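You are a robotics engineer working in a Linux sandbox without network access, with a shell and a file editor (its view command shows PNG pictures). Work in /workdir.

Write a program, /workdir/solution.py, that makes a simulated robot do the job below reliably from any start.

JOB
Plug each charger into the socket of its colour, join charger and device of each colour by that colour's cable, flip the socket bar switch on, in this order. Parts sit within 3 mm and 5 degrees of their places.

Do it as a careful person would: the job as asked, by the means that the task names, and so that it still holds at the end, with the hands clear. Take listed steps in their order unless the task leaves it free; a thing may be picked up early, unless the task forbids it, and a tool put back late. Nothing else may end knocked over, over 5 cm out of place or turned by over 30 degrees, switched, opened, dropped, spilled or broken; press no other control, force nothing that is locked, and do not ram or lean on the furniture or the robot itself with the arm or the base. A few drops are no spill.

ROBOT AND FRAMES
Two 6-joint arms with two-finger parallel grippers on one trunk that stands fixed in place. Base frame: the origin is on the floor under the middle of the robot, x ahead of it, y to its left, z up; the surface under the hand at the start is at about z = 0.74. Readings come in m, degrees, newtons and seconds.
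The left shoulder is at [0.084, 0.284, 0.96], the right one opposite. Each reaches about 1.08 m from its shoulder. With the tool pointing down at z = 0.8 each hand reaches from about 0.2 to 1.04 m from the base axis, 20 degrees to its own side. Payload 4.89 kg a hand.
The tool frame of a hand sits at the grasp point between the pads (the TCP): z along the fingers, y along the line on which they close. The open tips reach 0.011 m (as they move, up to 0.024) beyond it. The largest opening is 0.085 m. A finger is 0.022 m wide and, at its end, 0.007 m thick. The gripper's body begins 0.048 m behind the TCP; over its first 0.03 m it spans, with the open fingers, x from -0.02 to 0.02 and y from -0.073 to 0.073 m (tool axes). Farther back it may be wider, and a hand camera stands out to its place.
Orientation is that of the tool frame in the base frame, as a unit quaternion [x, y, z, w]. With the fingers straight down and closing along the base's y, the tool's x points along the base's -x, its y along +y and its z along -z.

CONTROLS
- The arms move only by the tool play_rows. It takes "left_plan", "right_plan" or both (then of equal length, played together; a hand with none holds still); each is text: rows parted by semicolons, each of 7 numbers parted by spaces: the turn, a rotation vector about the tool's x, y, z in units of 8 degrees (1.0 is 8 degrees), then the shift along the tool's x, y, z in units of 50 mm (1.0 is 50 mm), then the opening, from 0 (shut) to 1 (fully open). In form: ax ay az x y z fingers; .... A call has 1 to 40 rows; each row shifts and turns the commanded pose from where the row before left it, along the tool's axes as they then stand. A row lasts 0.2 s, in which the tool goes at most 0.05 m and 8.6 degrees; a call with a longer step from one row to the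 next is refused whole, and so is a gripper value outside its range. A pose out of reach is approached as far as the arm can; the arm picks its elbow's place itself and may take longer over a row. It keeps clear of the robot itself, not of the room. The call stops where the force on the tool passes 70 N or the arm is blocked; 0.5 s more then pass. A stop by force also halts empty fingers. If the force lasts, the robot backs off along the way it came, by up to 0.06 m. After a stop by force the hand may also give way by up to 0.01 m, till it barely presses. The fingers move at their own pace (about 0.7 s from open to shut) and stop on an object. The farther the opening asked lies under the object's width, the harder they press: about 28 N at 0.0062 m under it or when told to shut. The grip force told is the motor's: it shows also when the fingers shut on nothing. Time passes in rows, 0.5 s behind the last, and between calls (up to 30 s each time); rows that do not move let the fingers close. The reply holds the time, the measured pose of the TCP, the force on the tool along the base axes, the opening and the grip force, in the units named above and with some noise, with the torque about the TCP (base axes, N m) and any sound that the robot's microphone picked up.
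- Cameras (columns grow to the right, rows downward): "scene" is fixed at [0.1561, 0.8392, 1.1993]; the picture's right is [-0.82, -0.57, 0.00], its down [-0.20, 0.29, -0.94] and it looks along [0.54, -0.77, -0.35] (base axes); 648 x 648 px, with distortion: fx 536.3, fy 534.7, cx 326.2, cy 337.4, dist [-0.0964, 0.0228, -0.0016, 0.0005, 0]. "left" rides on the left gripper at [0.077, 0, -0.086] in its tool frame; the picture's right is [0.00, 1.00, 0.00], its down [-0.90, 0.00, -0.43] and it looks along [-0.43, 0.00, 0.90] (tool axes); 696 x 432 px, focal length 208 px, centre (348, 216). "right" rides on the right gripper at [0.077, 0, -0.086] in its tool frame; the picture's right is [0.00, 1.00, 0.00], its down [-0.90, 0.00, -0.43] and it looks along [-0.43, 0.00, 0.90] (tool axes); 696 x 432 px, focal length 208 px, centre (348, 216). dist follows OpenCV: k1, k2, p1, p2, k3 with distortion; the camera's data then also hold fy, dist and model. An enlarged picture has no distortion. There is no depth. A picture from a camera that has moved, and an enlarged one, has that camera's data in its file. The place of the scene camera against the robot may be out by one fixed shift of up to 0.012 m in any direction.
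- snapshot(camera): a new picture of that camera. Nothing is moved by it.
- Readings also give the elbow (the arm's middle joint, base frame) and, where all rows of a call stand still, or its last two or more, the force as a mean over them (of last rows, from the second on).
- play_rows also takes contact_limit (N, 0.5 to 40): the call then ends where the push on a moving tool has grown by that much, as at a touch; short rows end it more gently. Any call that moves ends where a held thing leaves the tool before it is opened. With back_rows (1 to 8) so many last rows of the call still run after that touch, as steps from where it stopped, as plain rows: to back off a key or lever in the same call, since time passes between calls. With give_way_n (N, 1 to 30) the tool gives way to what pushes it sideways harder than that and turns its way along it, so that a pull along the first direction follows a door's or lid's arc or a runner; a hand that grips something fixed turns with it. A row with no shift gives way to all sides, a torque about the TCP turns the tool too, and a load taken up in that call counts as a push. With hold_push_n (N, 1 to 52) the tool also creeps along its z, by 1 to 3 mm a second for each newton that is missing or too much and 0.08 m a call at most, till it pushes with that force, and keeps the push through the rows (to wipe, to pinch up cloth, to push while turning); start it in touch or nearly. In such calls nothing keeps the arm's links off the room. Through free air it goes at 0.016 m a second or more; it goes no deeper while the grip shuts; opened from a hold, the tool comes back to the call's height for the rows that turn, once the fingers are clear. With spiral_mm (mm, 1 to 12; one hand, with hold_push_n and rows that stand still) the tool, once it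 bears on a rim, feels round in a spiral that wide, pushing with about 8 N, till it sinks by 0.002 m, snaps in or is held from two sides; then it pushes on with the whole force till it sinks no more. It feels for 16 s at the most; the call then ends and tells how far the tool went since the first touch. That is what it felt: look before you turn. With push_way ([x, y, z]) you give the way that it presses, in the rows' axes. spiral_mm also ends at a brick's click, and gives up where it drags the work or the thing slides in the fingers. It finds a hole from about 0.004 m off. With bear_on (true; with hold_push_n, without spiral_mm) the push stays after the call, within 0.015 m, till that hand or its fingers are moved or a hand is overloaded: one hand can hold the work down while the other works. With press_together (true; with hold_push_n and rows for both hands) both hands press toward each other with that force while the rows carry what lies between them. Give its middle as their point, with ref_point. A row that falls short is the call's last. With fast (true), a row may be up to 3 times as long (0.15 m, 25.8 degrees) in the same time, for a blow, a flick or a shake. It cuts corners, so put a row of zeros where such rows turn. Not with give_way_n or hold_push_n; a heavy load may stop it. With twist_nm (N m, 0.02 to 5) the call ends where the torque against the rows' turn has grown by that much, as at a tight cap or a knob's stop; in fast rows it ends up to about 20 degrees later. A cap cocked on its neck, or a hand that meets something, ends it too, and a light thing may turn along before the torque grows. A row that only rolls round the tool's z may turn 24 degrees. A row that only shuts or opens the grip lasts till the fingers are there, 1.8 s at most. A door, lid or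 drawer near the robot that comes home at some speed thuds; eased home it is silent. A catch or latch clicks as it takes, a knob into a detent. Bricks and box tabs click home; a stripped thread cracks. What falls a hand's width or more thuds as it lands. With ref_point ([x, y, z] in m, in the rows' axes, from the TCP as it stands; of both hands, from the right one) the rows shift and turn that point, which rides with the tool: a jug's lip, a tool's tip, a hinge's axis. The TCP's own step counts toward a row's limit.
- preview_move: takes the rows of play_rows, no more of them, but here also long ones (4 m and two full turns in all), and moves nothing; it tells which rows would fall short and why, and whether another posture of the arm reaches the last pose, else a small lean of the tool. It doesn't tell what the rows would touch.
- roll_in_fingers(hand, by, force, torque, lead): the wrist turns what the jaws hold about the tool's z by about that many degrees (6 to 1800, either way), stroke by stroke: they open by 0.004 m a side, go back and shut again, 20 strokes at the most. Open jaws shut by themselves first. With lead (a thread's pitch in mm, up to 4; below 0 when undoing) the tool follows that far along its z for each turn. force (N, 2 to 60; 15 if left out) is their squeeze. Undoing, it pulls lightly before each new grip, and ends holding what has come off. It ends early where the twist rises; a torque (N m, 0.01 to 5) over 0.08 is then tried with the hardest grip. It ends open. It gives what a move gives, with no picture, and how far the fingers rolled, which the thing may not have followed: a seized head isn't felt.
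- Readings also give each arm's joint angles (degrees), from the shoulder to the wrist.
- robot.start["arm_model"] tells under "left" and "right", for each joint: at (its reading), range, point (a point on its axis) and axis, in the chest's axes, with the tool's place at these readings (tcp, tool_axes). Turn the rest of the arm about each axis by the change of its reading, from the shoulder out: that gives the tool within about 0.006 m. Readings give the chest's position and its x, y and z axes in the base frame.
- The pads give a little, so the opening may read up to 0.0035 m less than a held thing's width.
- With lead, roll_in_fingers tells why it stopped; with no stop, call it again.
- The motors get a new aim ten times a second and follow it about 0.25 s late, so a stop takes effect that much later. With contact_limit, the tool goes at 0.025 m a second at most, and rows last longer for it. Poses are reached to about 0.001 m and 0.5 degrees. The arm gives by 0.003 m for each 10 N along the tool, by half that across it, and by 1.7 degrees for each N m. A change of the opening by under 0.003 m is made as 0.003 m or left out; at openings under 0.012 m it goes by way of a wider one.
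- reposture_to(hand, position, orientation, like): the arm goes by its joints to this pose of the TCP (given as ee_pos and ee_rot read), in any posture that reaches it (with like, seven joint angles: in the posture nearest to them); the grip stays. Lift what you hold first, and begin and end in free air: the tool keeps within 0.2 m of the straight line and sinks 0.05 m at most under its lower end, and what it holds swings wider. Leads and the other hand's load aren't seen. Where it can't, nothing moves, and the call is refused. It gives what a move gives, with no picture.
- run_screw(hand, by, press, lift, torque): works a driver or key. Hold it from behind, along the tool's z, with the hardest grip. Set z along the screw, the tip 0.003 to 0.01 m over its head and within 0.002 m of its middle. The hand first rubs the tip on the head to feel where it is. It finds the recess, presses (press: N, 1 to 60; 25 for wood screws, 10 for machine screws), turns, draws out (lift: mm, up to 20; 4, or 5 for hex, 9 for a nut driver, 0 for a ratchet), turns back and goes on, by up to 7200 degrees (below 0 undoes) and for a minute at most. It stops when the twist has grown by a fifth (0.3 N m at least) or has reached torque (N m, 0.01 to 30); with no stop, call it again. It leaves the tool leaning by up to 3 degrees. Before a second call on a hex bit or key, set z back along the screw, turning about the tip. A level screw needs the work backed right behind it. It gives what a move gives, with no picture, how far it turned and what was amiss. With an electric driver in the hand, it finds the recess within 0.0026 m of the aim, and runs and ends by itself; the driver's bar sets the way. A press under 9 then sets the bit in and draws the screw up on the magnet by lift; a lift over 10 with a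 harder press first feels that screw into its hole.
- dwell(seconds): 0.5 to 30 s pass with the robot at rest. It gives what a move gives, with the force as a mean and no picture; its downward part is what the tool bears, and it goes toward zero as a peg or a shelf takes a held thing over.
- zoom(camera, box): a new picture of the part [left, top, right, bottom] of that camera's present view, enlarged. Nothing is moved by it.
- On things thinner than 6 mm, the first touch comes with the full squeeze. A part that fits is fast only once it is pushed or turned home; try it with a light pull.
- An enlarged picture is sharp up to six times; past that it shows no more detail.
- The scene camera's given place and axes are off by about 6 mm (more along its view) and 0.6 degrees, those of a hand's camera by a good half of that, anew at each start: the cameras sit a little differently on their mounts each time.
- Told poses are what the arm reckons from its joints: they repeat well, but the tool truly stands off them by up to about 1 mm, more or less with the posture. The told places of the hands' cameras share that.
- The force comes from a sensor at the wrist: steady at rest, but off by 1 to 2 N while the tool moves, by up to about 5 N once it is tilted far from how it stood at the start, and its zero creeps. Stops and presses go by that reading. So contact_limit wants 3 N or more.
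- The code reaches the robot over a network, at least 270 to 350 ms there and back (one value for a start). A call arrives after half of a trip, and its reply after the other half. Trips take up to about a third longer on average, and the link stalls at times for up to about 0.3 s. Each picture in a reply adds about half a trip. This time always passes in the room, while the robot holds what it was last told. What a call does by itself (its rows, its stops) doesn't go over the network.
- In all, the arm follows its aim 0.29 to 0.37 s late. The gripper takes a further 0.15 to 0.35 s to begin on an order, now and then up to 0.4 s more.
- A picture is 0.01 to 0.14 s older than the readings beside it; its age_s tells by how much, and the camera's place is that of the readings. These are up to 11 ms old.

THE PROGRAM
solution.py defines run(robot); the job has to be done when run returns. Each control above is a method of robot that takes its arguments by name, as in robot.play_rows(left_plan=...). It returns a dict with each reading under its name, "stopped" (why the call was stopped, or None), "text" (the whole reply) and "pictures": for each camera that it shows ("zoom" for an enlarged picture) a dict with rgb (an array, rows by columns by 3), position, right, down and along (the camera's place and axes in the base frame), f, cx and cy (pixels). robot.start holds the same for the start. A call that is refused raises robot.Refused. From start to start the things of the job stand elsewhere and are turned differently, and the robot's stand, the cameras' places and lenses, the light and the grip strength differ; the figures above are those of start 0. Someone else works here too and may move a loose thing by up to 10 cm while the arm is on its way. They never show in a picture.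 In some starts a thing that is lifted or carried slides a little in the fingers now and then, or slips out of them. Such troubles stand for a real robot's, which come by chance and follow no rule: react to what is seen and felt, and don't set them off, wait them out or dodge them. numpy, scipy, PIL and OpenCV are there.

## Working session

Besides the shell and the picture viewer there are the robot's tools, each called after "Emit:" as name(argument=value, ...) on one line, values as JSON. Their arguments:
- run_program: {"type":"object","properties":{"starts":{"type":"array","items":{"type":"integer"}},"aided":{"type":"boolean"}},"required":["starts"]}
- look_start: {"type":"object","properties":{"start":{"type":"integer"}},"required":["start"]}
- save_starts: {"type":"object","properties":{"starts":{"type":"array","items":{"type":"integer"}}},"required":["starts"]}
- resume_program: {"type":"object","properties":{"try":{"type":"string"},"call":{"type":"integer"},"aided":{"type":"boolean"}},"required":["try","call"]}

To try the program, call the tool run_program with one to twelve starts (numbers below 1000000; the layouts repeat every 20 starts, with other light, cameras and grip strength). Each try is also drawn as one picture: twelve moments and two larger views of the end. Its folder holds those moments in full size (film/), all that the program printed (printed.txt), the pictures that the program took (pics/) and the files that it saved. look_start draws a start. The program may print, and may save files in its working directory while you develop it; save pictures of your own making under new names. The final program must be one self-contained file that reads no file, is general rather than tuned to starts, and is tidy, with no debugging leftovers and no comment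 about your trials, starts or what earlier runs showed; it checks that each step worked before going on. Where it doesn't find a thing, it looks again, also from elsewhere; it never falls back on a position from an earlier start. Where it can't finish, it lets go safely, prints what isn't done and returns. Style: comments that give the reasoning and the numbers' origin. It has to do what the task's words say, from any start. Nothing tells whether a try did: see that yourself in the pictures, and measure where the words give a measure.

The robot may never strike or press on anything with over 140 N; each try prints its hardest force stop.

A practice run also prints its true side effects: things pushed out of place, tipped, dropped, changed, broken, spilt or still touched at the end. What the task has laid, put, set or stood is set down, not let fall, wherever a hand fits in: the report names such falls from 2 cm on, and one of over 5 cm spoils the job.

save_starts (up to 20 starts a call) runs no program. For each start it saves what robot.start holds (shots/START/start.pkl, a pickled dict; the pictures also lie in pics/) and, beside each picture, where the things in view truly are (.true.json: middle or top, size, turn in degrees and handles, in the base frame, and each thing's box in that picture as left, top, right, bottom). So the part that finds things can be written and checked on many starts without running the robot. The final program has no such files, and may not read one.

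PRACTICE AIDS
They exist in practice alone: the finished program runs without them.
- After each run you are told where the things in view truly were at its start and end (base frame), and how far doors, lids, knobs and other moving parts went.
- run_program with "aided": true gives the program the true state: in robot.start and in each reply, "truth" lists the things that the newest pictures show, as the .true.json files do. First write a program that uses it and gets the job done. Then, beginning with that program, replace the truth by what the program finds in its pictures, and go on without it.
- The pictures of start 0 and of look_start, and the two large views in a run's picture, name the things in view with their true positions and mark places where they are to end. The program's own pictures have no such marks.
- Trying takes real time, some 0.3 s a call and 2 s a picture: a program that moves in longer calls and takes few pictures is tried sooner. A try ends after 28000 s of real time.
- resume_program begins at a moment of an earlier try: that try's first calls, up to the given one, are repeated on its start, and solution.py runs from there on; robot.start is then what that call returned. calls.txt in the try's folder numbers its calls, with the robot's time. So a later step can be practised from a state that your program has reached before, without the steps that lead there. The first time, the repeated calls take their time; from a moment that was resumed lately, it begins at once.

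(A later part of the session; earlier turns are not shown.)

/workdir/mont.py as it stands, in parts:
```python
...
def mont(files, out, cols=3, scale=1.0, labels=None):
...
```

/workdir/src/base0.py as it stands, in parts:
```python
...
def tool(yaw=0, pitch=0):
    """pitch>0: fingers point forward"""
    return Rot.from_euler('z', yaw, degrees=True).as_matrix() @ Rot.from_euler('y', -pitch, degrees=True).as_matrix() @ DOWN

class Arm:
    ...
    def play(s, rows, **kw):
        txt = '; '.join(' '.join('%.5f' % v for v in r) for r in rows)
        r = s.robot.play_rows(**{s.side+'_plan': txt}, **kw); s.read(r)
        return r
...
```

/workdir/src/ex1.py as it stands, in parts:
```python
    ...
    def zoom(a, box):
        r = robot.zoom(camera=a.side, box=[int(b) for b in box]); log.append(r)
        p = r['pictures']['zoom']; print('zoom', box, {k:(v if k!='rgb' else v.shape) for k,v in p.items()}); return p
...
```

View /workdir/v/a.png

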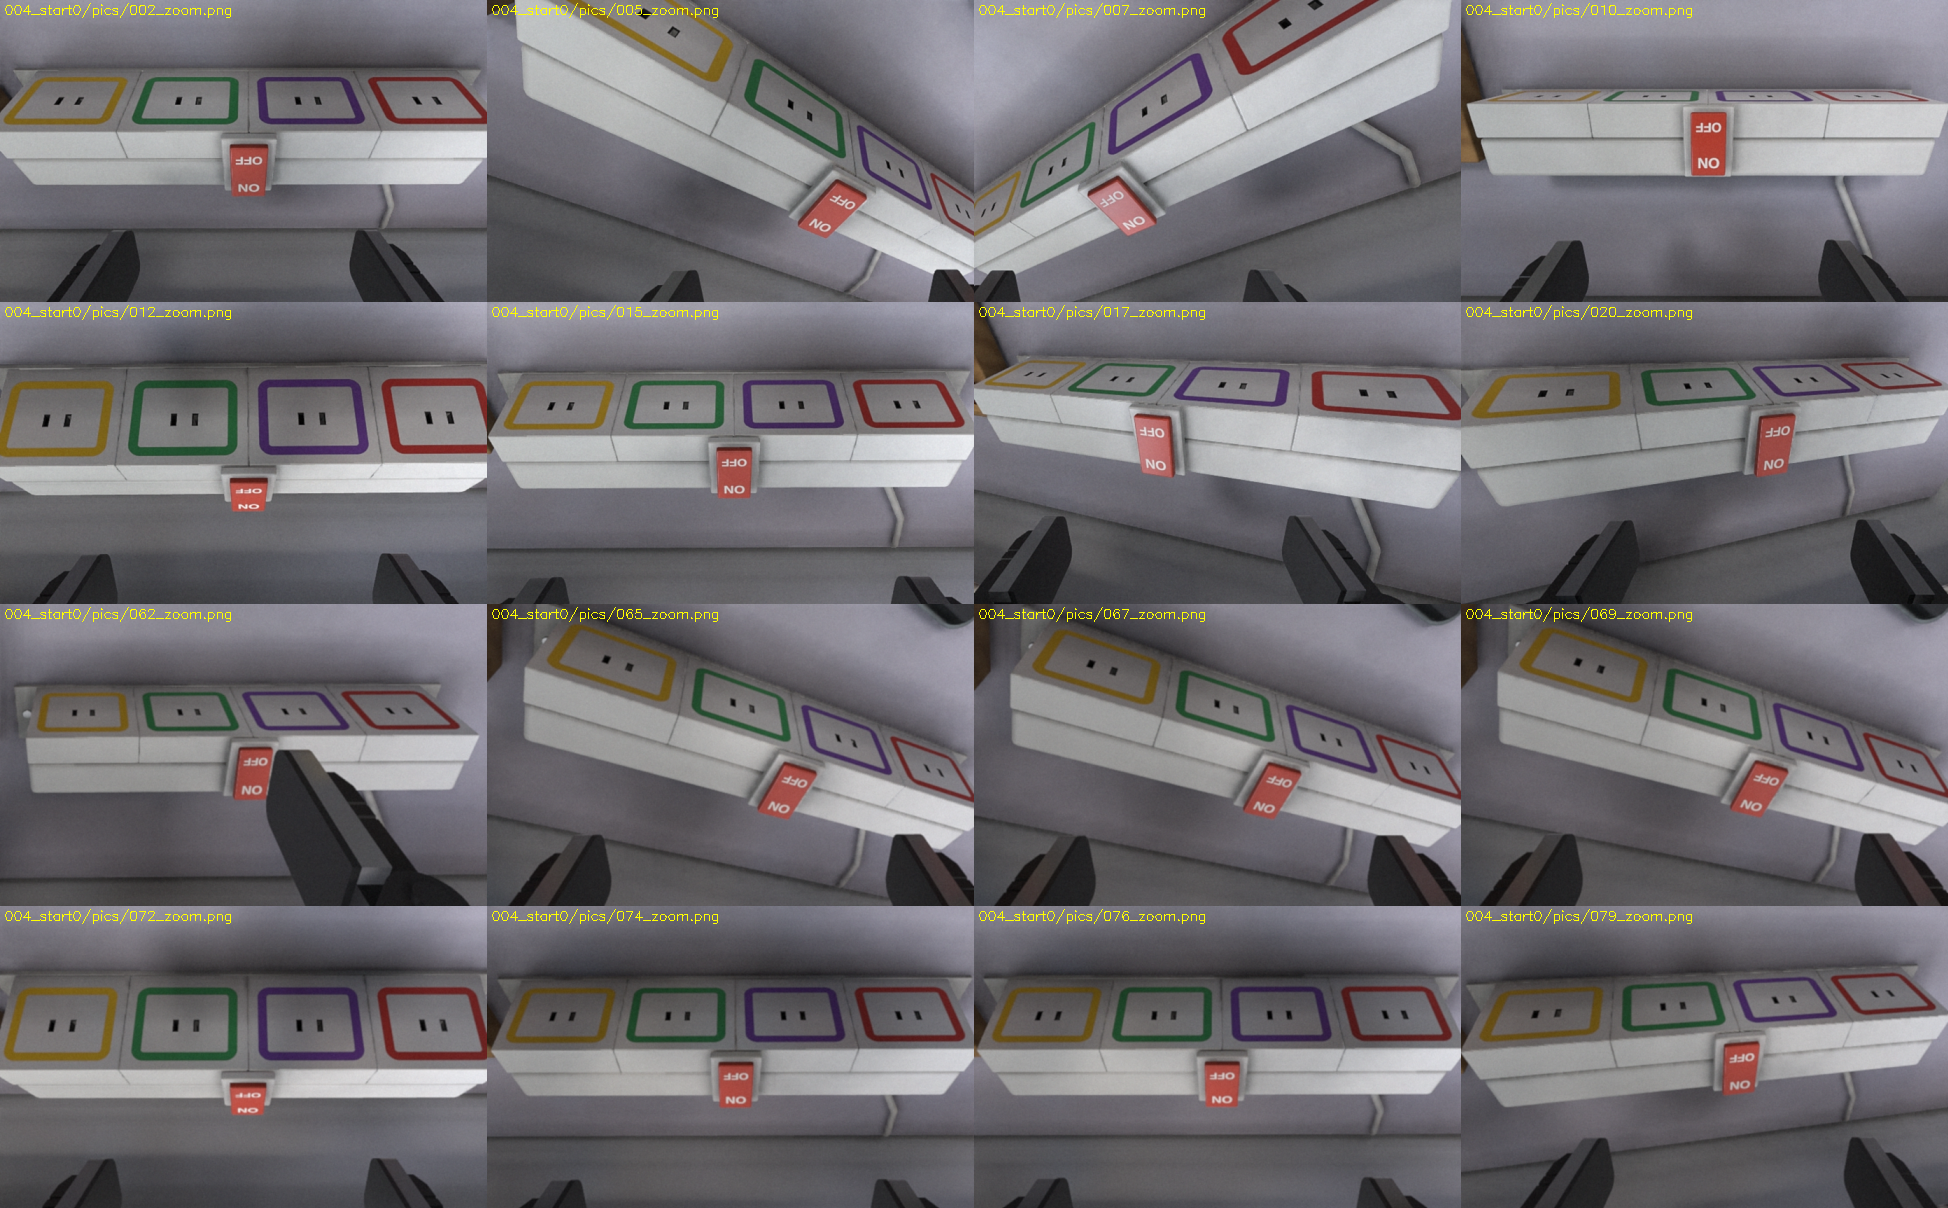

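```bash
cd /workdir; cat > src/ex3.py <<'E'
import time
def run(robot):
    np.set_printoptions(precision=2,suppress=True,linewidth=200)
    L = Arm(robot,'left')
    cmd=[L.p.copy(), np.array(robot.start['arm_model']['left']['tool_axes']).T]
    cmd[1]=Rot.from_matrix(cmd[1]).as_matrix()
    def mv(q,Q,tag,step=0.045,still=0,**kw):
        L.p,L.R=cmd
        rows=L.rows([(q,Q)],step)+[[0]*6+[1]]*still
        r=L.play(rows,**kw); cmd[:]=[np.array(q),Q]
        print(tag,len(rows),'t',r['t'],'err mm',(L.p-q)*1000,'deg',np.degrees(Rot.from_matrix(L.R@Q.T).as_rotvec()))
    rng=np.random.default_rng(0)
    c=np.array([0.75,0.3,0.87]); Q=tool()
    mv(c,Q,'far'); mv(c,Q,'zero'); mv(c,Q,'zero',still=5)
    for s in (0.03,0.01,0.003):
        for i in range(6):
            d=rng.normal(size=3); d*=s/np.linalg.norm(d)
            mv(cmd[0]+d,Q,'rand %g'%s)
    mv(c,Q,'back')
    for i in range(3):
        mv(c+[0.02,0,0],Q,'fwd'); mv(c,Q,'back')
    for i in range(2):
        mv(c+[0.02,0,0],Q,'fwd slow',contact_limit=10); mv(c,Q,'back slow',contact_limit=10)
    for i in range(2):
        mv(c+[0.02,0,0],Q,'fwd 2mm',step=0.002); mv(c,Q,'back 2mm',step=0.002)
    for i in range(10): mv(cmd[0]+[0.002,0,0],Q,'x step')
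    for i in range(10): mv(cmd[0]+[0.001,0,0],Q,'x step1')
    for i in range(4):
        mv(c,tool(rng.normal()*5,rng.normal()*5),'rot')
    for i in range(4):
        mv(c,tool(rng.normal()*40,rng.normal()*10),'rot big')
E
cat src/base0.py src/ex3.py > solution.py
```

```text
(no output)
```

Emit:
run_program(starts=[0])

```text
start 0: the program ran to its end; ended at 93 s after 64 calls; force stops 0; side effects: none; picture: runs/005_start0/film.png
truly, at the start (base frame, m): red charger middle [0.675, 0.34, 0.775], turned 170.0 degrees; green charger middle [0.661, 0.261, 0.775], turned 170.0 degrees; yellow charger middle [0.582, 0.357, 0.775], turned 170.0 degrees; purple charger middle [0.567, 0.279, 0.775], turned 170.0 degrees; red cable middle [0.634, -0.02, 0.746]; red wide plug middle [0.614, 0.144, 0.748], turned 91.0 degrees; red small plug middle [0.654, 0.143, 0.748], turned 88.0 degrees; green cable middle [0.55, -0.02, 0.746]; green wide plug middle [0.53, 0.144, 0.748], turned 91.0 degrees; green small plug middle [0.57, 0.143, 0.748], turned 87.0 degrees; yellow cable middle [0.634, -0.39, 0.746]; yellow wide plug middle [0.614, -0.226, 0.748], turned 91.0 degrees; yellow small plug middle [0.654, -0.227, 0.748], turned 89.0 degrees; purple cable middle [0.55, -0.39, 0.746]; purple wide plug middle [0.53, -0.226, 0.748], turned 91.0 degrees; purple small plug middle [0.57, -0.227, 0.748], turned 89.0 degrees
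truly, at the end (base frame, m): red charger middle [0.675, 0.34, 0.775], turned 170.0 degrees; green charger middle [0.661, 0.261, 0.775], turned 170.0 degrees; yellow charger middle [0.582, 0.357, 0.775], turned 170.0 degrees; purple charger middle [0.567, 0.279, 0.775], turned 170.0 degrees; red cable middle [0.634, -0.02, 0.746]; red wide plug middle [0.614, 0.144, 0.748], turned 91.0 degrees; red small plug middle [0.654, 0.143, 0.748], turned 88.0 degrees; green cable middle [0.55, -0.02, 0.746]; green wide plug middle [0.53, 0.144, 0.748], turned 91.0 degrees; green small plug middle [0.57, 0.143, 0.748], turned 87.0 degrees; yellow cable middle [0.634, -0.39, 0.746]; yellow wide plug middle [0.614, -0.226, 0.748], turned 91.0 degrees; yellow small plug middle [0.654, -0.227, 0.748], turned 89.0 degrees; purple cable middle [0.55, -0.39, 0.746]; purple wide plug middle [0.53, -0.226, 0.748], turned 91.0 degrees; purple small plug middle [0.57, -0.227, 0.748], turned 89.0 degrees
and 0.003 1 t 26.1 err mm [-0.15  0.22 -0.32] deg [0. 0. 0.]
back 2 t 27.5 err mm [0.3 0.4 0.2] deg [-0.11  0.11  0.  ]
fwd 1 t 28.6 err mm [0.3 0.4 0.5] deg [0.   0.11 0.  ]
back 1 t 29.8 err mm [0.2 0.4 0.5] deg [ 0.   -0.11  0.  ]
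fwd 1 t 30.9 err mm [-0.2  0.1  0. ] deg [0.   0.11 0.  ]
back 1 t 32.1 err mm [0.2 0.9 0.7] deg [ 0.   -0.11  0.  ]
fwd 1 t 33.2 err mm [-0.2  0.4  0.3] deg [0.   0.11 0.  ]
back 1 t 34.4 err mm [0.  0.3 0.2] deg [ 0.   -0.11  0.  ]
fwd slow 1 t 36.1 err mm [-0.3  0.   0. ] deg [0. 0. 0.]
back slow 1 t 37.8 err mm [0.  0.4 0.3] deg [ 0.   -0.11  0.  ]
fwd slow 1 t 39.6 err mm [-0.1  0.6  0.4] deg [0. 0. 0.]
back slow 1 t 41.3 err mm [0.1 0.3 0.6] deg [ 0.   -0.11  0.  ]
fwd 2mm 11 t 44.5 err mm [0.1 0.4 0.4] deg [0. 0. 0.]
back 2mm 11 t 47.6 err mm [0.6 0.2 0.2] deg [0. 0. 0.]
fwd 2mm 11 t 50.8 err mm [-0.2  0.7  0.2] deg [0. 0. 0.]
back 2mm 11 t 53.9 err mm [0.1 0.2 0.3] deg [0. 0. 0.]
x step 1 t 55.0 err mm [0.3 0.4 0.1] deg [0. 0. 0.]
x step 1 t 56.3 err mm [-0.3  0.5  0.2] deg [0. 0. 0.]
x step 1 t 57.4 err mm [-0.1  0.5  0.2] deg [0. 0. 0.]
x step 1 t 58.6 err mm [0.2 0.1 0.2] deg [0. 0. 0.]
x step 1 t 59.8 err mm [0.6 0.5 0.6] deg [0. 0. 0.]
x step 1 t 60.9 err mm [0.  0.2 0.5] deg [0. 0. 0.]
x step 1 t 62.1 err mm [0.2 0.6 0.4] deg [0. 0. 0.]
x step 1 t 63.2 err mm [-0.1  0.2  0.1] deg [0. 0. 0.]
x step 1 t 64.4 err mm [0.  0.6 0.2] deg [0. 0. 0.]
x step 1 t 65.5 err mm [-0.3  0.2  0.5] deg [0. 0. 0.]
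x step1 1 t 66.8 err mm [ 0.2 -0.1  0.5] deg [0. 0. 0.]
x step1 1 t 68.0 err mm [0.  0.6 0.4] deg [0. 0. 0.]
x step1 1 t 69.1 err mm [0.2 0.3 0.3] deg [0. 0. 0.]
x step1 1 t 70.2 err mm [0.  0.9 0.6] deg [0. 0. 0.]
x step1 1 t 71.4 err mm [-0.2 -0.1  0.2] deg [0. 0. 0.]
x step1 1 t 72.5 err mm [-0.5  0.6  0.3] deg [0. 0. 0.]
x step1 1 t 73.7 err mm [-0.2  0.1  0.4] deg [0. 0. 0.]
x step1 1 t 74.8 err mm [ 0.4 -0.1  0.3] deg [0. 0. 0.]
x step1 1 t 76.0 err mm [0.2 0.9 0.2] deg [0. 0. 0.]
x step1 1 t 77.2 err mm [0.4 0.3 0.3] deg [0. 0. 0.]
rot 1 t 78.3 err mm [-0.1  0.4  0.1] deg [ 0.11  0.02 -0.09]
rot 2 t 79.7 err mm [0.2 0.2 0.5] deg [-0.06  0.04 -0.09]
rot 2 t 81.2 err mm [-0.1  0.5  0.7] deg [ 0.06 -0.1   0.07]
rot 1 t 82.4 err mm [-0.2  0.1  0.3] deg [-0.1  -0.    0.24]
rot big 9 t 85.1 err mm [0.  0.6 0.2] deg [0.13 0.16 0.03]
rot big 8 t 87.7 err mm [0.  0.  0.5] deg [-0.17  0.05 -0.06]
rot big 7 t 90.1 err mm [-0.1  0.2  0.6] deg [-0.   -0.28 -0.12]
rot big 7 t 92.5 err mm [-0.5  0.6  0.1] deg [-0.09 -0.2  -0.  ]
```

```bash
cd /workdir; D=$(ls -d runs/*|tail -1); head -45 $D/printed.txt
```

```text
far 5 t 1.9 err mm [ 0.5  0.4 -0.4] deg [0.11 0.11 0.  ]
zero 1 t 3.0 err mm [ 0.5  0.7 -0.5] deg [0. 0. 0.]
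zero 6 t 5.2 err mm [ 0.5  0.7 -0.5] deg [0. 0. 0.]
rand 0.03 1 t 6.3 err mm [0.54 0.15 0.15] deg [0. 0. 0.]
rand 0.03 1 t 7.6 err mm [0.63 0.6  0.28] deg [0.11 0.   0.  ]
rand 0.03 1 t 8.7 err mm [-0.12  0.14  0.38] deg [0.   0.11 0.  ]
rand 0.03 1 t 9.8 err mm [-0.02  0.39 -0.29] deg [ 0.   -0.11  0.  ]
rand 0.03 1 t 11.0 err mm [-0.16  0.07 -0.57] deg [ 0.   -0.11  0.  ]
rand 0.03 1 t 12.1 err mm [-0.21  0.68  0.45] deg [ 0.   -0.11  0.  ]
rand 0.01 1 t 13.3 err mm [ 0.04  0.34 -0.31] deg [0. 0. 0.]
rand 0.01 1 t 14.4 err mm [-0.02 -0.1  -0.26] deg [0. 0. 0.]
rand 0.01 1 t 15.6 err mm [-0.12  0.8   0.17] deg [0. 0. 0.]
rand 0.01 1 t 16.7 err mm [ 0.04  0.55 -0.32] deg [0. 0. 0.]
rand 0.01 1 t 17.8 err mm [-0.18  0.85  0.51] deg [ 0.   -0.11  0.  ]
rand 0.01 1 t 19.1 err mm [-0.12  0.21  0.1 ] deg [0. 0. 0.]
rand 0.003 1 t 20.2 err mm [-0.21  0.28  0.11] deg [0. 0. 0.]
rand 0.003 1 t 21.3 err mm [-0.02  1.01  0.17] deg [0. 0. 0.]
rand 0.003 1 t 22.6 err mm [ 0.12  0.93 -0.23] deg [0. 0. 0.]
rand 0.003 1 t 23.8 err mm [-0.1   0.05  0.68] deg [0. 0. 0.]
rand 0.003 1 t 25.0 err mm [0.21 0.11 0.11] deg [0. 0. 0.]
rand 0.003 1 t 26.1 err mm [-0.15  0.22 -0.32] deg [0. 0. 0.]
back 2 t 27.5 err mm [0.3 0.4 0.2] deg [-0.11  0.11  0.  ]
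fwd 1 t 28.6 err mm [0.3 0.4 0.5] deg [0.   0.11 0.  ]
back 1 t 29.8 err mm [0.2 0.4 0.5] deg [ 0.   -0.11  0.  ]
fwd 1 t 30.9 err mm [-0.2  0.1  0. ] deg [0.   0.11 0.  ]
back 1 t 32.1 err mm [0.2 0.9 0.7] deg [ 0.   -0.11  0.  ]
fwd 1 t 33.2 err mm [-0.2  0.4  0.3] deg [0.   0.11 0.  ]
back 1 t 34.4 err mm [0.  0.3 0.2] deg [ 0.   -0.11  0.  ]
fwd slow 1 t 36.1 err mm [-0.3  0.   0. ] deg [0. 0. 0.]
back slow 1 t 37.8 err mm [0.  0.4 0.3] deg [ 0.   -0.11  0.  ]
fwd slow 1 t 39.6 err mm [-0.1  0.6  0.4] deg [0. 0. 0.]
back slow 1 t 41.3 err mm [0.1 0.3 0.6] deg [ 0.   -0.11  0.  ]
fwd 2mm 11 t 44.5 err mm [0.1 0.4 0.4] deg [0. 0. 0.]
back 2mm 11 t 47.6 err mm [0.6 0.2 0.2] deg [0. 0. 0.]
fwd 2mm 11 t 50.8 err mm [-0.2  0.7  0.2] deg [0. 0. 0.]
back 2mm 11 t 53.9 err mm [0.1 0.2 0.3] deg [0. 0. 0.]
x step 1 t 55.0 err mm [0.3 0.4 0.1] deg [0. 0. 0.]
x step 1 t 56.3 err mm [-0.3  0.5  0.2] deg [0. 0. 0.]
x step 1 t 57.4 err mm [-0.1  0.5  0.2] deg [0. 0. 0.]
x step 1 t 58.6 err mm [0.2 0.1 0.2] deg [0. 0. 0.]
x step 1 t 59.8 err mm [0.6 0.5 0.6] deg [0. 0. 0.]
x step 1 t 60.9 err mm [0.  0.2 0.5] deg [0. 0. 0.]
x step 1 t 62.1 err mm [0.2 0.6 0.4] deg [0. 0. 0.]
x step 1 t 63.2 err mm [-0.1  0.2  0.1] deg [0. 0. 0.]
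x step 1 t 64.4 err mm [0.  0.6 0.2] deg [0. 0. 0.]
```

```bash
cd /workdir; cat > cal0.py <<'E'
import sys; sys.path.insert(0,'src')
from base0 import *
from scipy.optimize import least_squares
from scipy import ndimage as ni
np.set_printoptions(precision=4,suppress=True,linewidth=200)
LOG=pickle.load(open('runs/004_start0/log.pkl','rb'))
HUE=dict(red=2,yellow=46,green=138,purple=272)
def masks(rgb):
    hsv=cv2.cvtColor(cv2.GaussianBlur(rgb,(0,0),1).astype(np.float32)/255,cv2.COLOR_RGB2HSV)
    return {c:(np.abs((hsv[...,0]-h+180)%360-180)<22)&(hsv[...,1]>0.33)&(hsv[...,2]>0.08) for c,h in HUE.items()}
obs=[]
for k,(side,p,R,pic) in enumerate(LOG):
    d=pic['position']-p-R@[0.077,0,-0.086]
    print(side,p,'cam-nominal base',d*1000,'tool',R.T@d*1000, 'rot', np.degrees(Rot.from_matrix(np.array([pic['right'],pic['down'],pic['along']]).T@ (R@np.array([[0,1,0],[-0.9025,0,-0.4307],[-0.4307,0,0.9025]]).T).T).as_rotvec()))
    for c,m in masks(pic['rgb']).items():
        cs,h=cv2.findContours(m.astype(np.uint8),cv2.RETR_CCOMP,cv2.CHAIN_APPROX_NONE)
        for cc,hh in zip(cs,h[0] if h is not None else []):
            if hh[3]>=0 and cv2.contourArea(cc)>1500:
                M=cv2.moments(cc); obs.append((k,c,M['m10']/M['m00'],M['m01']/M['m00']))
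for c in HUE:
    A=np.zeros((3,3));b=np.zeros(3)
    for k,cc,u,v in obs:
        if cc==c and k<8:
            pic=LOG[k][3]; d=pic['along']+(u-pic['cx'])/pic['f']*pic['right']+(v-pic['cy'])/pic['f']*pic['down']; d/=np.linalg.norm(d)
            P=np.eye(3)-np.outer(d,d); A+=P; b+=P@pic['position']
    print(c,np.linalg.solve(A,b))
E
python3 cal0.py
```

```text
left [0.8075 0.2953 0.8964] cam-nominal base [-1.0025  1.2876 -0.7784] tool [1.2348 1.2899 0.2833] rot [ 0.0388 -0.0281 -0.0543]
left [0.815  0.2703 0.8978] cam-nominal base [-1.2618  1.56   -0.9688] tool [0.54   2.0021 0.8151] rot [-0.0155  0.053  -0.0134]
left [0.8153 0.3196 0.8968] cam-nominal base [-1.035   1.3216 -1.0027] tool [1.8808 0.4871 0.2198] rot [-0.0577  0.0682 -0.0147]
left [0.8524 0.2947 0.9314] cam-nominal base [-1.0174  1.481  -0.6604] tool [1.0104 1.4844 0.6635] rot [ 0.0026  0.074  -0.046 ]
left [0.743  0.2953 0.8895] cam-nominal base [-1.1387  1.4837 -0.8077] tool [ 1.384   1.4769 -0.2315] rot [-0.0545  0.0189 -0.0475]
left [0.7406 0.2953 0.9708] cam-nominal base [-1.0031  1.5248 -1.0785] tool [1.3704 1.5199 0.5533] rot [-0.1171  0.0007 -0.0177]
left [0.8299 0.338  0.894 ] cam-nominal base [-0.9924  1.4606 -0.4297] tool [ 1.0645  1.4296 -0.3545] rot [ 0.0036  0.0205 -0.1023]
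left [0.8307 0.2521 0.8963] cam-nominal base [-0.85    1.3437 -0.8724] tool [1.046  1.0556 1.0395] rot [-0.0174  0.0913  0.0049]
right [0.7062 0.1938 0.9894] cam-nominal base [-0.6932 -0.0682 -0.9271] tool [ 0.7335 -0.074   0.8952] rot [-0.0314 -0.0225 -0.0797]
right [0.7782 0.2433 0.927 ] cam-nominal base [-0.6063 -0.1139 -0.8262] tool [0.8284 0.1116 0.6038] rot [ 0.0289 -0.0321 -0.0687]
right [0.7779 0.2446 0.9273] cam-nominal base [-0.4766 -0.5712 -0.9736] tool [ 0.9281 -0.3775  0.7054] rot [-0.0748  0.1525  0.0108]
right [0.7778 0.2445 0.9268] cam-nominal base [-0.4906 -0.4844 -0.5675] tool [ 0.7805 -0.2815  0.3302] rot [-0.0572  0.0472  0.0049]
right [0.7436 0.2948 0.8888] cam-nominal base [-0.7387 -0.1919 -0.4073] tool [ 0.8105 -0.1902 -0.2349] rot [-0.0452  0.0151  0.0298]
right [0.7406 0.2937 0.945 ] cam-nominal base [-1.0439 -0.081  -0.259 ] tool [ 1.0278 -0.0788 -0.3177] rot [-0.0694  0.0718 -0.0875]
right [0.7404 0.2935 0.9443] cam-nominal base [-0.7274 -0.0057 -0.8309] tool [ 1.0513 -0.0039  0.3383] rot [-0.0146 -0.0407 -0.0939]
right [0.7923 0.2687 0.9156] cam-nominal base [-0.7206 -0.1877 -0.897 ] tool [ 1.0016 -0.31    0.5097] rot [-0.0414 -0.0731 -0.0573]
red [0.8114 0.4193 0.7737]
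yellow [0.8097 0.1802 0.777 ]
green [0.8121 0.2588 0.773 ]
purple [0.8115 0.3393 0.7737]
```

```bash
cd /workdir; cat > cal1.py <<'E'
import sys; sys.path.insert(0,'src')
from base0 import *
from scipy.optimize import least_squares
from scipy import ndimage as ni
np.set_printoptions(precision=4,suppress=True,linewidth=200)
LOG=pickle.load(open('runs/004_start0/log.pkl','rb'))
W=dict(red=[1,-.5,-.5],yellow=[.6,.4,-1],green=[-.8,1,-.2],purple=[.2,-1,.8])
order=['yellow','green','purple','red']
def cam(pic,x):
    Rc=np.array([pic['right'],pic['down'],pic['along']]).T
    Rc=Rot.from_matrix(Rc).as_matrix()
    return pic['position']+Rc@x[:3]*1e-3, Rc@Rot.from_rotvec(x[3:6]*1e-3).as_matrix()
def proj(pic,x,P):
    C,Rc=cam(pic,x); d=(P-C)@Rc
    return np.stack([pic['cx']+pic['f']*d[:,0]/d[:,2]-.5,pic['cy']+pic['f']*d[:,1]/d[:,2]-.5],1)
def model(g,i):
    x,y,z,yaw,pitch,w,h,t=g
    P=[];N=[];S=[]
    for sgn,(a,b) in ((1,(w/2,h/2)),(-1,(w/2-t,h/2-t))):
        for s in np.linspace(-1,1,9):
            for k in (-1,1):
                P+=[(s*(w/2-10),k*b),(k*a,s*(h/2-10))]; N+=[(0,k*sgn),(k*sgn,0)]
    P=np.array(P);N=np.array(N,float)
    u=np.array([-np.sin(yaw*1e-3),np.cos(yaw*1e-3),0]); v=np.array([0,0,1.])
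    Q=np.array([x,y,z])+np.outer(P[:,0]+(i-1.5)*pitch,u)+np.outer(P[:,1],v)
    return Q*1e-3,(np.outer(-N[:,1],u)+np.outer(N[:,0],v)),(np.outer(N[:,0],u)+np.outer(N[:,1],v))
def measure(pic,x,g,i,reach):
    P,T,N=model(g,i); uv=proj(pic,x,P); t=proj(pic,x,P+T*1e-4)-uv; t/=np.linalg.norm(t,axis=1)[:,None]
    n=np.stack([t[:,1],-t[:,0]],1); n*=np.sign(((proj(pic,x,P+N*1e-4)-uv)*n).sum(1))[:,None]
    sig=cv2.GaussianBlur(pic['rgb'].astype(np.float32)@np.float32(W[order[i]]),(0,0),1.0)
    s=np.arange(-reach,reach+.01,.25)
    prof=0
    for k in (-2,-1,0,1,2):
        q=uv[:,None]+n[:,None]*s[None,:,None]+k*t[:,None]
        prof=prof+ni.map_coordinates(sig,[q[...,1],q[...,0]],order=1,cval=np.nan)/5
    gr=-ni.gaussian_filter1d(prof,3,axis=1,order=1,mode='nearest')*4
    ok=~np.isnan(gr).any(1); gr=np.nan_to_num(gr)
    j=gr.argmax(1); ok&=(j>0)&(j<len(s)-1); j=np.clip(j,1,len(s)-2); r=np.arange(len(j))
    a,b,c=gr[r,j-1],gr[r,j],gr[r,j+1]; off=s[j]+.25*.5*(a-c)/(a-2*b+c-1e-9)
    ok&=b>2
    return uv+n*off[:,None],n,ok
for side,ks in (('left',[0,1,2,4,5,6,7]),('right',[8,9,12,13,15])):
    x=np.zeros(6); g=np.array([811,299,774,0,80,66,52,5.])
    for reach in (14,10,6,4,3,3):
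        obs=[(k,i,*measure(LOG[k][3],x,g,i,reach)) for k in ks for i in range(4)]
        def res(v):
            return np.concatenate([((proj(LOG[k][3],v[:6],model(v[6:],i)[0])-q)*n).sum(1)[ok] for k,i,q,n,ok in obs]+[v[:6]/[3,3,3,6,6,6]*.3])
        s=least_squares(res,np.r_[x,g],loss='soft_l1',f_scale=0.5); x,g=s.x[:6],s.x[6:]
    print(side,x,g,'rms',np.sqrt(np.mean(s.fun**2)),'med',np.median(np.abs(s.fun)),len(s.fun))
    for k in ks:
        def r2(d): return np.concatenate([((proj(LOG[k][3],x,model(np.r_[g[:3]+d,g[3:]],i)[0])-q)*n).sum(1)[ok] for kk,i,q,n,ok in obs if kk==k])
        s=least_squares(r2,np.zeros(3),loss='soft_l1',f_scale=.5); print('  view',k,'shift mm',s.x,np.median(np.abs(s.fun)),len(s.fun))
    ims=[]
    for k in ks[:4]:
        im=LOG[k][3]['rgb'][...,::-1].copy()
        for i in range(4):
            for u,v in proj(LOG[k][3],x,model(g,i)[0]): cv2.circle(im,(int(round(u)),int(round(v))),1,(0,255,255),-1)
        ims.append(im)
    from mont import mont; mont(ims,f'v/{side}.png',2)
E
python3 cal1.py
```

```text
left [-0.3977  1.8599  8.1577 -4.0738  1.1292  2.8325] [813.3704 299.0408 778.6931  -0.9488  76.0411  63.0867  51.7393   5.4132] rms 0.22602419828828807 med 0.13346124561507755 1891
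  view 0 shift mm [ 0.0247  0.0013 -0.0532] 0.07510522500977611 286
  view 1 shift mm [-0.1271 -0.1124 -0.0242] 0.11500090574014829 235
  view 2 shift mm [-0.1071  0.117  -0.0406] 0.11542387661729836 230
  view 4 shift mm [ 0.1204  0.0285 -0.0319] 0.06011553335322972 272
  view 5 shift mm [-0.0498 -0.0255  0.0562] 0.07484319298220347 288
  view 6 shift mm [-0.0717 -0.0361  0.3995] 0.1335015578805303 286
  view 7 shift mm [ 0.1003  0.0184 -0.0139] 0.123218242204905 288
right [ 0.6155 -0.1015  3.8439 -5.3754 -1.7872  2.9425] [814.4868 297.5086 777.3554  -0.216   75.8155  62.6908  51.2071   5.1692] rms 0.2725785973864821 med 0.18853975619574828 1440
  view 8 shift mm [-0.1127 -0.0579  0.2803] 0.11088563727383272 288
  view 9 shift mm [ 0.1419  0.0066 -0.3397] 0.149071093716369 286
  view 12 shift mm [0.0802 0.0398 0.1029] 0.13086245381135103 284
  view 13 shift mm [-0.1383  0.1027 -0.0474] 0.1114697962317417 288
  view 15 shift mm [ 0.0943 -0.1185 -0.2192] 0.13041952034539928 288
```

View /workdir/v/left.png

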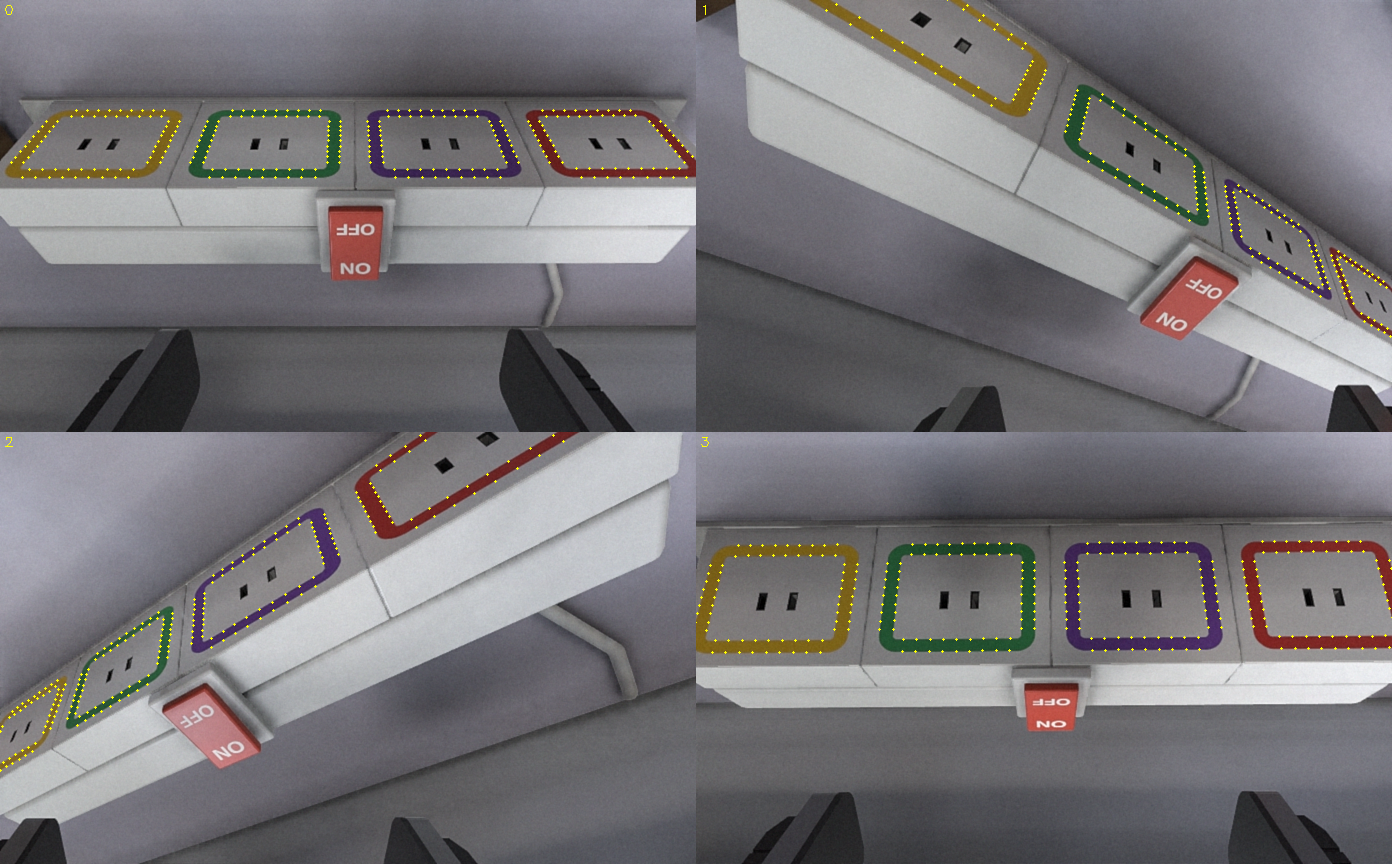

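```bash
cd /workdir; cat > src/base1.py <<'E'
import numpy as np, cv2, pickle, time
from scipy.spatial.transform import Rotation as Rot
np.set_printoptions(precision=4,suppress=True,linewidth=200)
DOWN = np.diag([-1.0, 1.0, -1.0])
MOUNT=np.array([0.077,0,-0.086]); AX=np.array([[0,1,0],[-0.9025,0,-0.4307],[-0.4307,0,0.9025]]).T
LOG=[]
def tool(yaw=0, pitch=0, roll=0):
    return Rot.from_euler('ZYX',[yaw,-pitch,roll],degrees=True).as_matrix() @ DOWN
class Arm:
    def __init__(s, robot, side):
        s.robot, s.side = robot, side
        s.read(robot.start); s.grip = 1.0 if s.opening>0.06 else 0.0
        s.ap, s.aR, s.n = s.p.copy(), s.R.copy(), 1
    def read(s, r):
        s.r = r
        s.p = np.array(r[s.side+'_ee_pos']); s.R = Rot.from_quat(r[s.side+'_ee_rot']).as_matrix()
        s.opening = r[s.side+'_opening']; s.F = np.array(r.get(s.side+'_mean force',r[s.side+'_contact_force']))
    def rows(s, way, step=0.045, turn=8.0):
        p, R = s.ap, s.aR; out = []
        for q, Q in way:
            q = np.array(q, float)
            rv = Rot.from_matrix(R.T @ Q).as_rotvec()
            n = int(max(1, np.ceil(np.linalg.norm(q-p)/step), np.ceil(np.degrees(np.linalg.norm(rv))/turn)))
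            d = (q-p)/n
            for i in range(n):
                out.append([*np.degrees(rv/n)/8, *(R.T @ d)/0.05, s.grip])
                R = R @ Rot.from_rotvec(rv/n).as_matrix()
            p = q
        return out
    def play(s, rows, **kw):
        txt = '; '.join(' '.join('%.5f' % v for v in r) for r in rows)
        r = s.robot.play_rows(**{s.side+'_plan': txt}, **kw); s.read(r)
        return r
    def extra(s):
        return [l for l in s.r['text'].split('\n') if not l.startswith(('left_','right_','chest','t:','left joints','right joints'))]
    def go(s, *way, step=0.045, turn=8.0, still=0, free=True, tag='', **kw):
        rows = s.rows(way, step, turn) + [[0]*6+[s.grip]]*still
        while len(rows)>40: s.play(rows[:40]); rows=rows[40:]
        r = s.play(rows, **kw)
        s.ap, s.aR = np.array(way[-1][0],float), way[-1][1]
        e=s.p-s.ap; er=Rot.from_matrix(s.R@s.aR.T).as_rotvec()
        print(s.side[0], tag, 't',r['t'], s.p, 'e',np.round(e*1000,1),np.round(np.degrees(er),1), 'F', s.F, 'T', r[s.side+'_ft_torque'],'o',s.opening,r[s.side+'_finger_force'], r['stopped'] or '', s.extra() or '')
        if r['stopped'] or (free and np.linalg.norm(e)>0.002): s.sync()
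        elif free:
            s.n=min(s.n+1,6); s.ap=s.ap+e/s.n; s.aR=Rot.from_rotvec(er/s.n).as_matrix()@s.aR
        return r
    def sync(s): s.ap, s.aR, s.n = s.p.copy(), s.R.copy(), 1
    def fingers(s, w):
        s.grip = min(1, w/0.085); r=s.play([[0]*6+[s.grip]]); print(s.side[0],'fingers',w,'->',s.opening,r[s.side+'_finger_force'],s.p,s.F,s.extra() or ''); return r
    def look(a, pts=None, margin=0.0, tag=''):
        if pts is None: box=[0,0,696,432]
        else:
            d=(np.array(pts)-a.p-a.R@MOUNT)@(a.R@AX); uv=d[:,:2]/d[:,2:]*208.1+[348,216]
            lo, hi = uv.min(0)-margin, uv.max(0)+margin
            c = (lo+hi)/2; w = min(696,max(116, hi[0]-lo[0], (hi[1]-lo[1])*696/432)); h = w*432/696
            c = np.clip(c,[w/2,h/2],[696-w/2,432-h/2]); box=[int(round(v)) for v in (c[0]-w/2,c[1]-h/2,c[0]+w/2,c[1]+h/2)]
        r = a.robot.zoom(camera=a.side, box=box)
        LOG.append((a.side, a.p, a.R, r['pictures']['zoom'],tag)); return r['pictures']['zoom']
def cube(c,r):
    r=np.ones(3)*r
    return [np.array(c)+r*[i,j,k] for i in (-1,1) for j in (-1,1) for k in (-1,1)]
def aim(target, dist, yaw, pitch, roll=0, up=8):
    R = tool(yaw,pitch,roll); a = np.radians(25.5-up)
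    return np.array(target) - dist*(R @ [-np.sin(a),0,np.cos(a)]) - R @ MOUNT, R
def run(robot):
    try: main(robot)
    finally: pickle.dump(LOG, open('log.pkl','wb'))
E
cat > src/ex4.py <<'E'
def main(robot):
    L, Rr = Arm(robot,'left'), Arm(robot,'right')
    # geometry views of a charger
    c=np.array([0.567,0.279,0.775])
    for v in [(0.16,-10,0,0),(0.16,-10,30,0),(0.18,-10,-30,0),(0.2,80,25,0)]:
        L.go(aim(c,*v),still=2); L.look(cube(c,[0.04,0.025,0.014]),3,'charger')
    L.go(([0.66,0.33,0.88],tool(-10)))
    for k,(name,c,sy) in enumerate([('red',[0.675,0.34],0.4116),('green',[0.661,0.261],0.2596)]):
        u=np.array([np.cos(np.radians(-10)),np.sin(np.radians(-10)),0])
        g=np.r_[c,0.788]-0.008*u
        L.grip=0.062/0.085
        L.go((g+[0,0,0.07],tool(-10)),(g,tool(-10)),step=0.03,tag='at')
        L.look(cube(g-[0,0,0.013],[0.03,0.022,0.014]),3,'pre')
        L.fingers(0)
        L.look(cube(g-[0,0,0.013],[0.03,0.022,0.014]),3,'grip')
        S=np.array([0.8144,sy,0.7795]); pre=S+[-0.028-0.016-0.012,0,0.0125]
        L.go((g+[0,0,0.05],tool(-10)),(pre+[0,0,0.05],tool()),(pre,tool()),step=0.03,tag='pre')
        L.look(cube(pre-[0,0,0.013],[0.03,0.022,0.014]),3,'hand')
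        L.go((pre+[0.006,0,0],tool()),still=2)
        for x in range(10,33,2):
            L.go((pre+[x/1000,0,0],tool()),still=2,free=False,tag='x%d'%x)
            if L.F[0]<-25 or L.F[0]>25: break
        L.look(cube(L.p-[0,0,0.013],[0.03,0.022,0.014]),3,'in')
        p=L.p.copy(); L.go((p,tool()),still=2,free=False)
        L.fingers(0.055); L.look(cube(L.p-[0,0,0.013],[0.03,0.022,0.014]),3,'rel')
        L.go((p+[0,0,0.08],tool()))
    L.go(([0.6,0.45,0.95],tool()))
    for y in [0.065,-0.03,-0.127,-0.228]:
        c=np.array([0.735,y,0.768])
        for v in [(0.15,0,35,0),(0.15,0,10,0),(0.15,35 if y<0 else -35,25,0)]:
            p,R=aim(c,*v); p[2]=max(p[2],0.83)
            Rr.go((p,R),still=2); Rr.look(cube(c,[0.01,0.04,0.02]),3,'device')
    c=np.array([0.634,-0.226,0.748])
    for v in [(0.17,90,-20,0),(0.16,90,15,0),(0.16,0,25,0)]:
        Rr.go(aim(c,*v),still=2); Rr.look(cube(c,[0.03,0.025,0.005]),3,'plug')
E
cat src/base1.py src/ex4.py > solution.py
```

```text
(no output)
```

Emit:
run_program(starts=[0])

```text
start 0: the program ran to its end; ended at 117 s after 78 calls; force stops 0; side effects: none; picture: runs/006_start0/film.png
truly, at the start (base frame, m): red charger middle [0.675, 0.34, 0.775], turned 170.0 degrees; green charger middle [0.661, 0.261, 0.775], turned 170.0 degrees; yellow charger middle [0.582, 0.357, 0.775], turned 170.0 degrees; purple charger middle [0.567, 0.279, 0.775], turned 170.0 degrees; red cable middle [0.634, -0.02, 0.746]; red wide plug middle [0.614, 0.144, 0.748], turned 91.0 degrees; red small plug middle [0.654, 0.143, 0.748], turned 88.0 degrees; green cable middle [0.55, -0.02, 0.746]; green wide plug middle [0.53, 0.144, 0.748], turned 91.0 degrees; green small plug middle [0.57, 0.143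, 0.748], turned 87.0 degrees; yellow cable middle [0.634, -0.39, 0.746]; yellow wide plug middle [0.614, -0.226, 0.748], turned 91.0 degrees; yellow small plug middle [0.654, -0.227, 0.748], turned 89.0 degrees; purple cable middle [0.55, -0.39, 0.746]; purple wide plug middle [0.53, -0.226, 0.748], turned 91.0 degrees; purple small plug middle [0.57, -0.227, 0.748], turned 89.0 degrees
truly, at the end (base frame, m): red charger middle [0.777, 0.412, 0.753], turned -171.0 degrees; green charger middle [0.779, 0.26, 0.753], turned 175.0 degrees; yellow charger middle [0.582, 0.357, 0.775], turned 169.0 degrees; purple charger middle [0.567, 0.279, 0.775], turned 169.0 degrees; red cable middle [0.634, -0.02, 0.746]; red wide plug middle [0.614, 0.144, 0.748], turned 91.0 degrees; red small plug middle [0.654, 0.143, 0.748], turned 88.0 degrees; green cable middle [0.55, -0.02, 0.746]; green wide plug middle [0.53, 0.144, 0.748], turned 91.0 degrees; green small plug middle [0.57, 0.143, 0.748], turned 87.0 degrees; yellow cable middle [0.634, -0.39, 0.746]; yellow wide plug middle [0.614, -0.226, 0.748], turned 91.0 degrees; yellow small plug middle [0.654, -0.227, 0.748], turned 89.0 degrees; purple cable middle [0.55, -0.39, 0.746]; purple wide plug middle [0.53, -0.226, 0.748], turned 91.0 degrees; purple small plug middle [0.57, -0.227, 0.748], turned 89.0 degrees
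0.2596 0.7903] e [-7.6  0.  -1.7] [0.  1.1 0. ] F [-25.33   2.05   2.57] T [0.06, 0.21, 0.01] o 0.04 27.5  
l  t 66.7 [0.7726 0.2596 0.7908] e [-0.2  0.   0.5] [-0.1  0.1  0. ] F [-1.49  0.26 -0.85] T [0.0, 0.02, -0.01] o 0.04 27.7  
l fingers 0.055 -> 0.0551 0.1 [0.7725 0.2597 0.791 ] [-0.23  0.   -0.14] 
l  t 70.1 [0.773  0.2595 0.8706] e [ 0.2 -0.1  0.3] [-0.1  0.   0. ] F [-0.1  0.3  0.1] T [-0.04, -0.03, -0.01] o 0.0551 0.0  
l  t 72.3 [0.6005 0.4501 0.9504] e [0.5 0.1 0.4] [-0.3 -0.1  0. ] F [-0.3  0.   0.1] T [0.0, -0.06, 0.01] o 0.0551 0.0  
r  t 75.2 [0.7285 0.0647 0.8331] e [ 0.1 -0.3  0.1] [0.1 0.2 0. ] F [0.46 0.6  0.29] T [-0.03, 0.03, -0.05] o 0.0853 0.0  
r  t 77.9 [0.7562 0.0653 0.8301] e [-0.3  0.3  0.1] [-0.1 -0.3 -0.1] F [-0.35  0.54 -0.3 ] T [-0.07, 0.01, -0.01] o 0.0853 0.0  
r  t 80.7 [0.7389 0.0627 0.8334] e [-0.   0.4  0.2] [0.2 0.1 0.2] F [-0.01  0.68  0.63] T [-0.08, 0.1, -0.07] o 0.0853 0.1  
r  t 83.5 [ 0.729  -0.0302  0.8329] e [ 0.6 -0.2 -0.1] [ 0.  -0.  -0.1] F [-0.58  0.56  0.12] T [-0.11, 0.01, -0.09] o 0.0853 0.2  
r  t 86.1 [ 0.7561 -0.0299  0.8297] e [-0.4  0.1 -0.3] [-0.1 -0.1 -0.1] F [-0.36  0.7  -0.09] T [-0.09, 0.02, -0.03] o 0.0853 0.0  
r  t 88.9 [ 0.7387 -0.0275  0.8336] e [-0.2 -0.2  0.4] [-0.2  0.1  0. ] F [ 0.21 -0.32 -0.19] T [0.04, 0.09, 0.03] o 0.0853 0.1  
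r  t 91.7 [ 0.7285 -0.1269  0.8331] e [0.1 0.1 0.1] [-0.1 -0.2  0.1] F [-0.39 -0.17  0.41] T [-0.08, 0.04, -0.06] o 0.0853 0.0  
r  t 94.4 [ 0.7565 -0.1268  0.8301] e [-0.   0.2  0.1] [ 0.   0.  -0.1] F [-0.43  0.4  -0.58] T [-0.07, -0.03, -0.01] o 0.0853 0.1  
r  t 97.2 [ 0.7389 -0.1243  0.8334] e [-0.  -0.   0.2] [ 0.  -0.2  0. ] F [ 0.05 -0.15 -0.06] T [0.01, 0.0, -0.01] o 0.0853 0.1  
r  t 100.1 [ 0.7285 -0.2277  0.833 ] e [ 0.1  0.3 -0. ] [ 0.1  0.2 -0.1] F [-0.29  0.26  0.05] T [-0.12, 0.0, -0.1] o 0.0853 0.0  
r  t 102.7 [ 0.7565 -0.2282  0.8301] e [-0.  -0.2  0.1] [0.1 0.1 0. ] F [-0.58  0.23 -0.38] T [-0.07, -0.06, -0.02] o 0.0853 0.1  
r  t 105.8 [ 0.7391 -0.2249  0.8336] e [0.2 0.4 0.4] [-0.2 -0.  -0.1] F [ 0.4  -0.09  0.16] T [-0.01, 0.12, 0.01] o 0.0853 0.0  
r  t 109.4 [ 0.6339 -0.1758  0.8104] e [-0.1 -0.2 -0.3] [0.1 0.  0.2] F [0.09 0.85 0.35] T [-0.09, 0.05, 0.01] o 0.0853 0.0  
r  t 112.2 [ 0.6335 -0.2154  0.82  ] e [-0.5 -0.1  0.2] [-0.   0.2  0. ] F [ 0.27  0.05 -0.16] T [0.08, 0.07, 0.03] o 0.0853 0.1  
r  t 116.4 [ 0.6316 -0.2256  0.8208] e [-0.4  0.4  0.2] [ 0.2 -0.1 -0.1] F [-0.32  0.21  0.28] T [-0.08, 0.03, -0.06] o 0.0853 0.1
```

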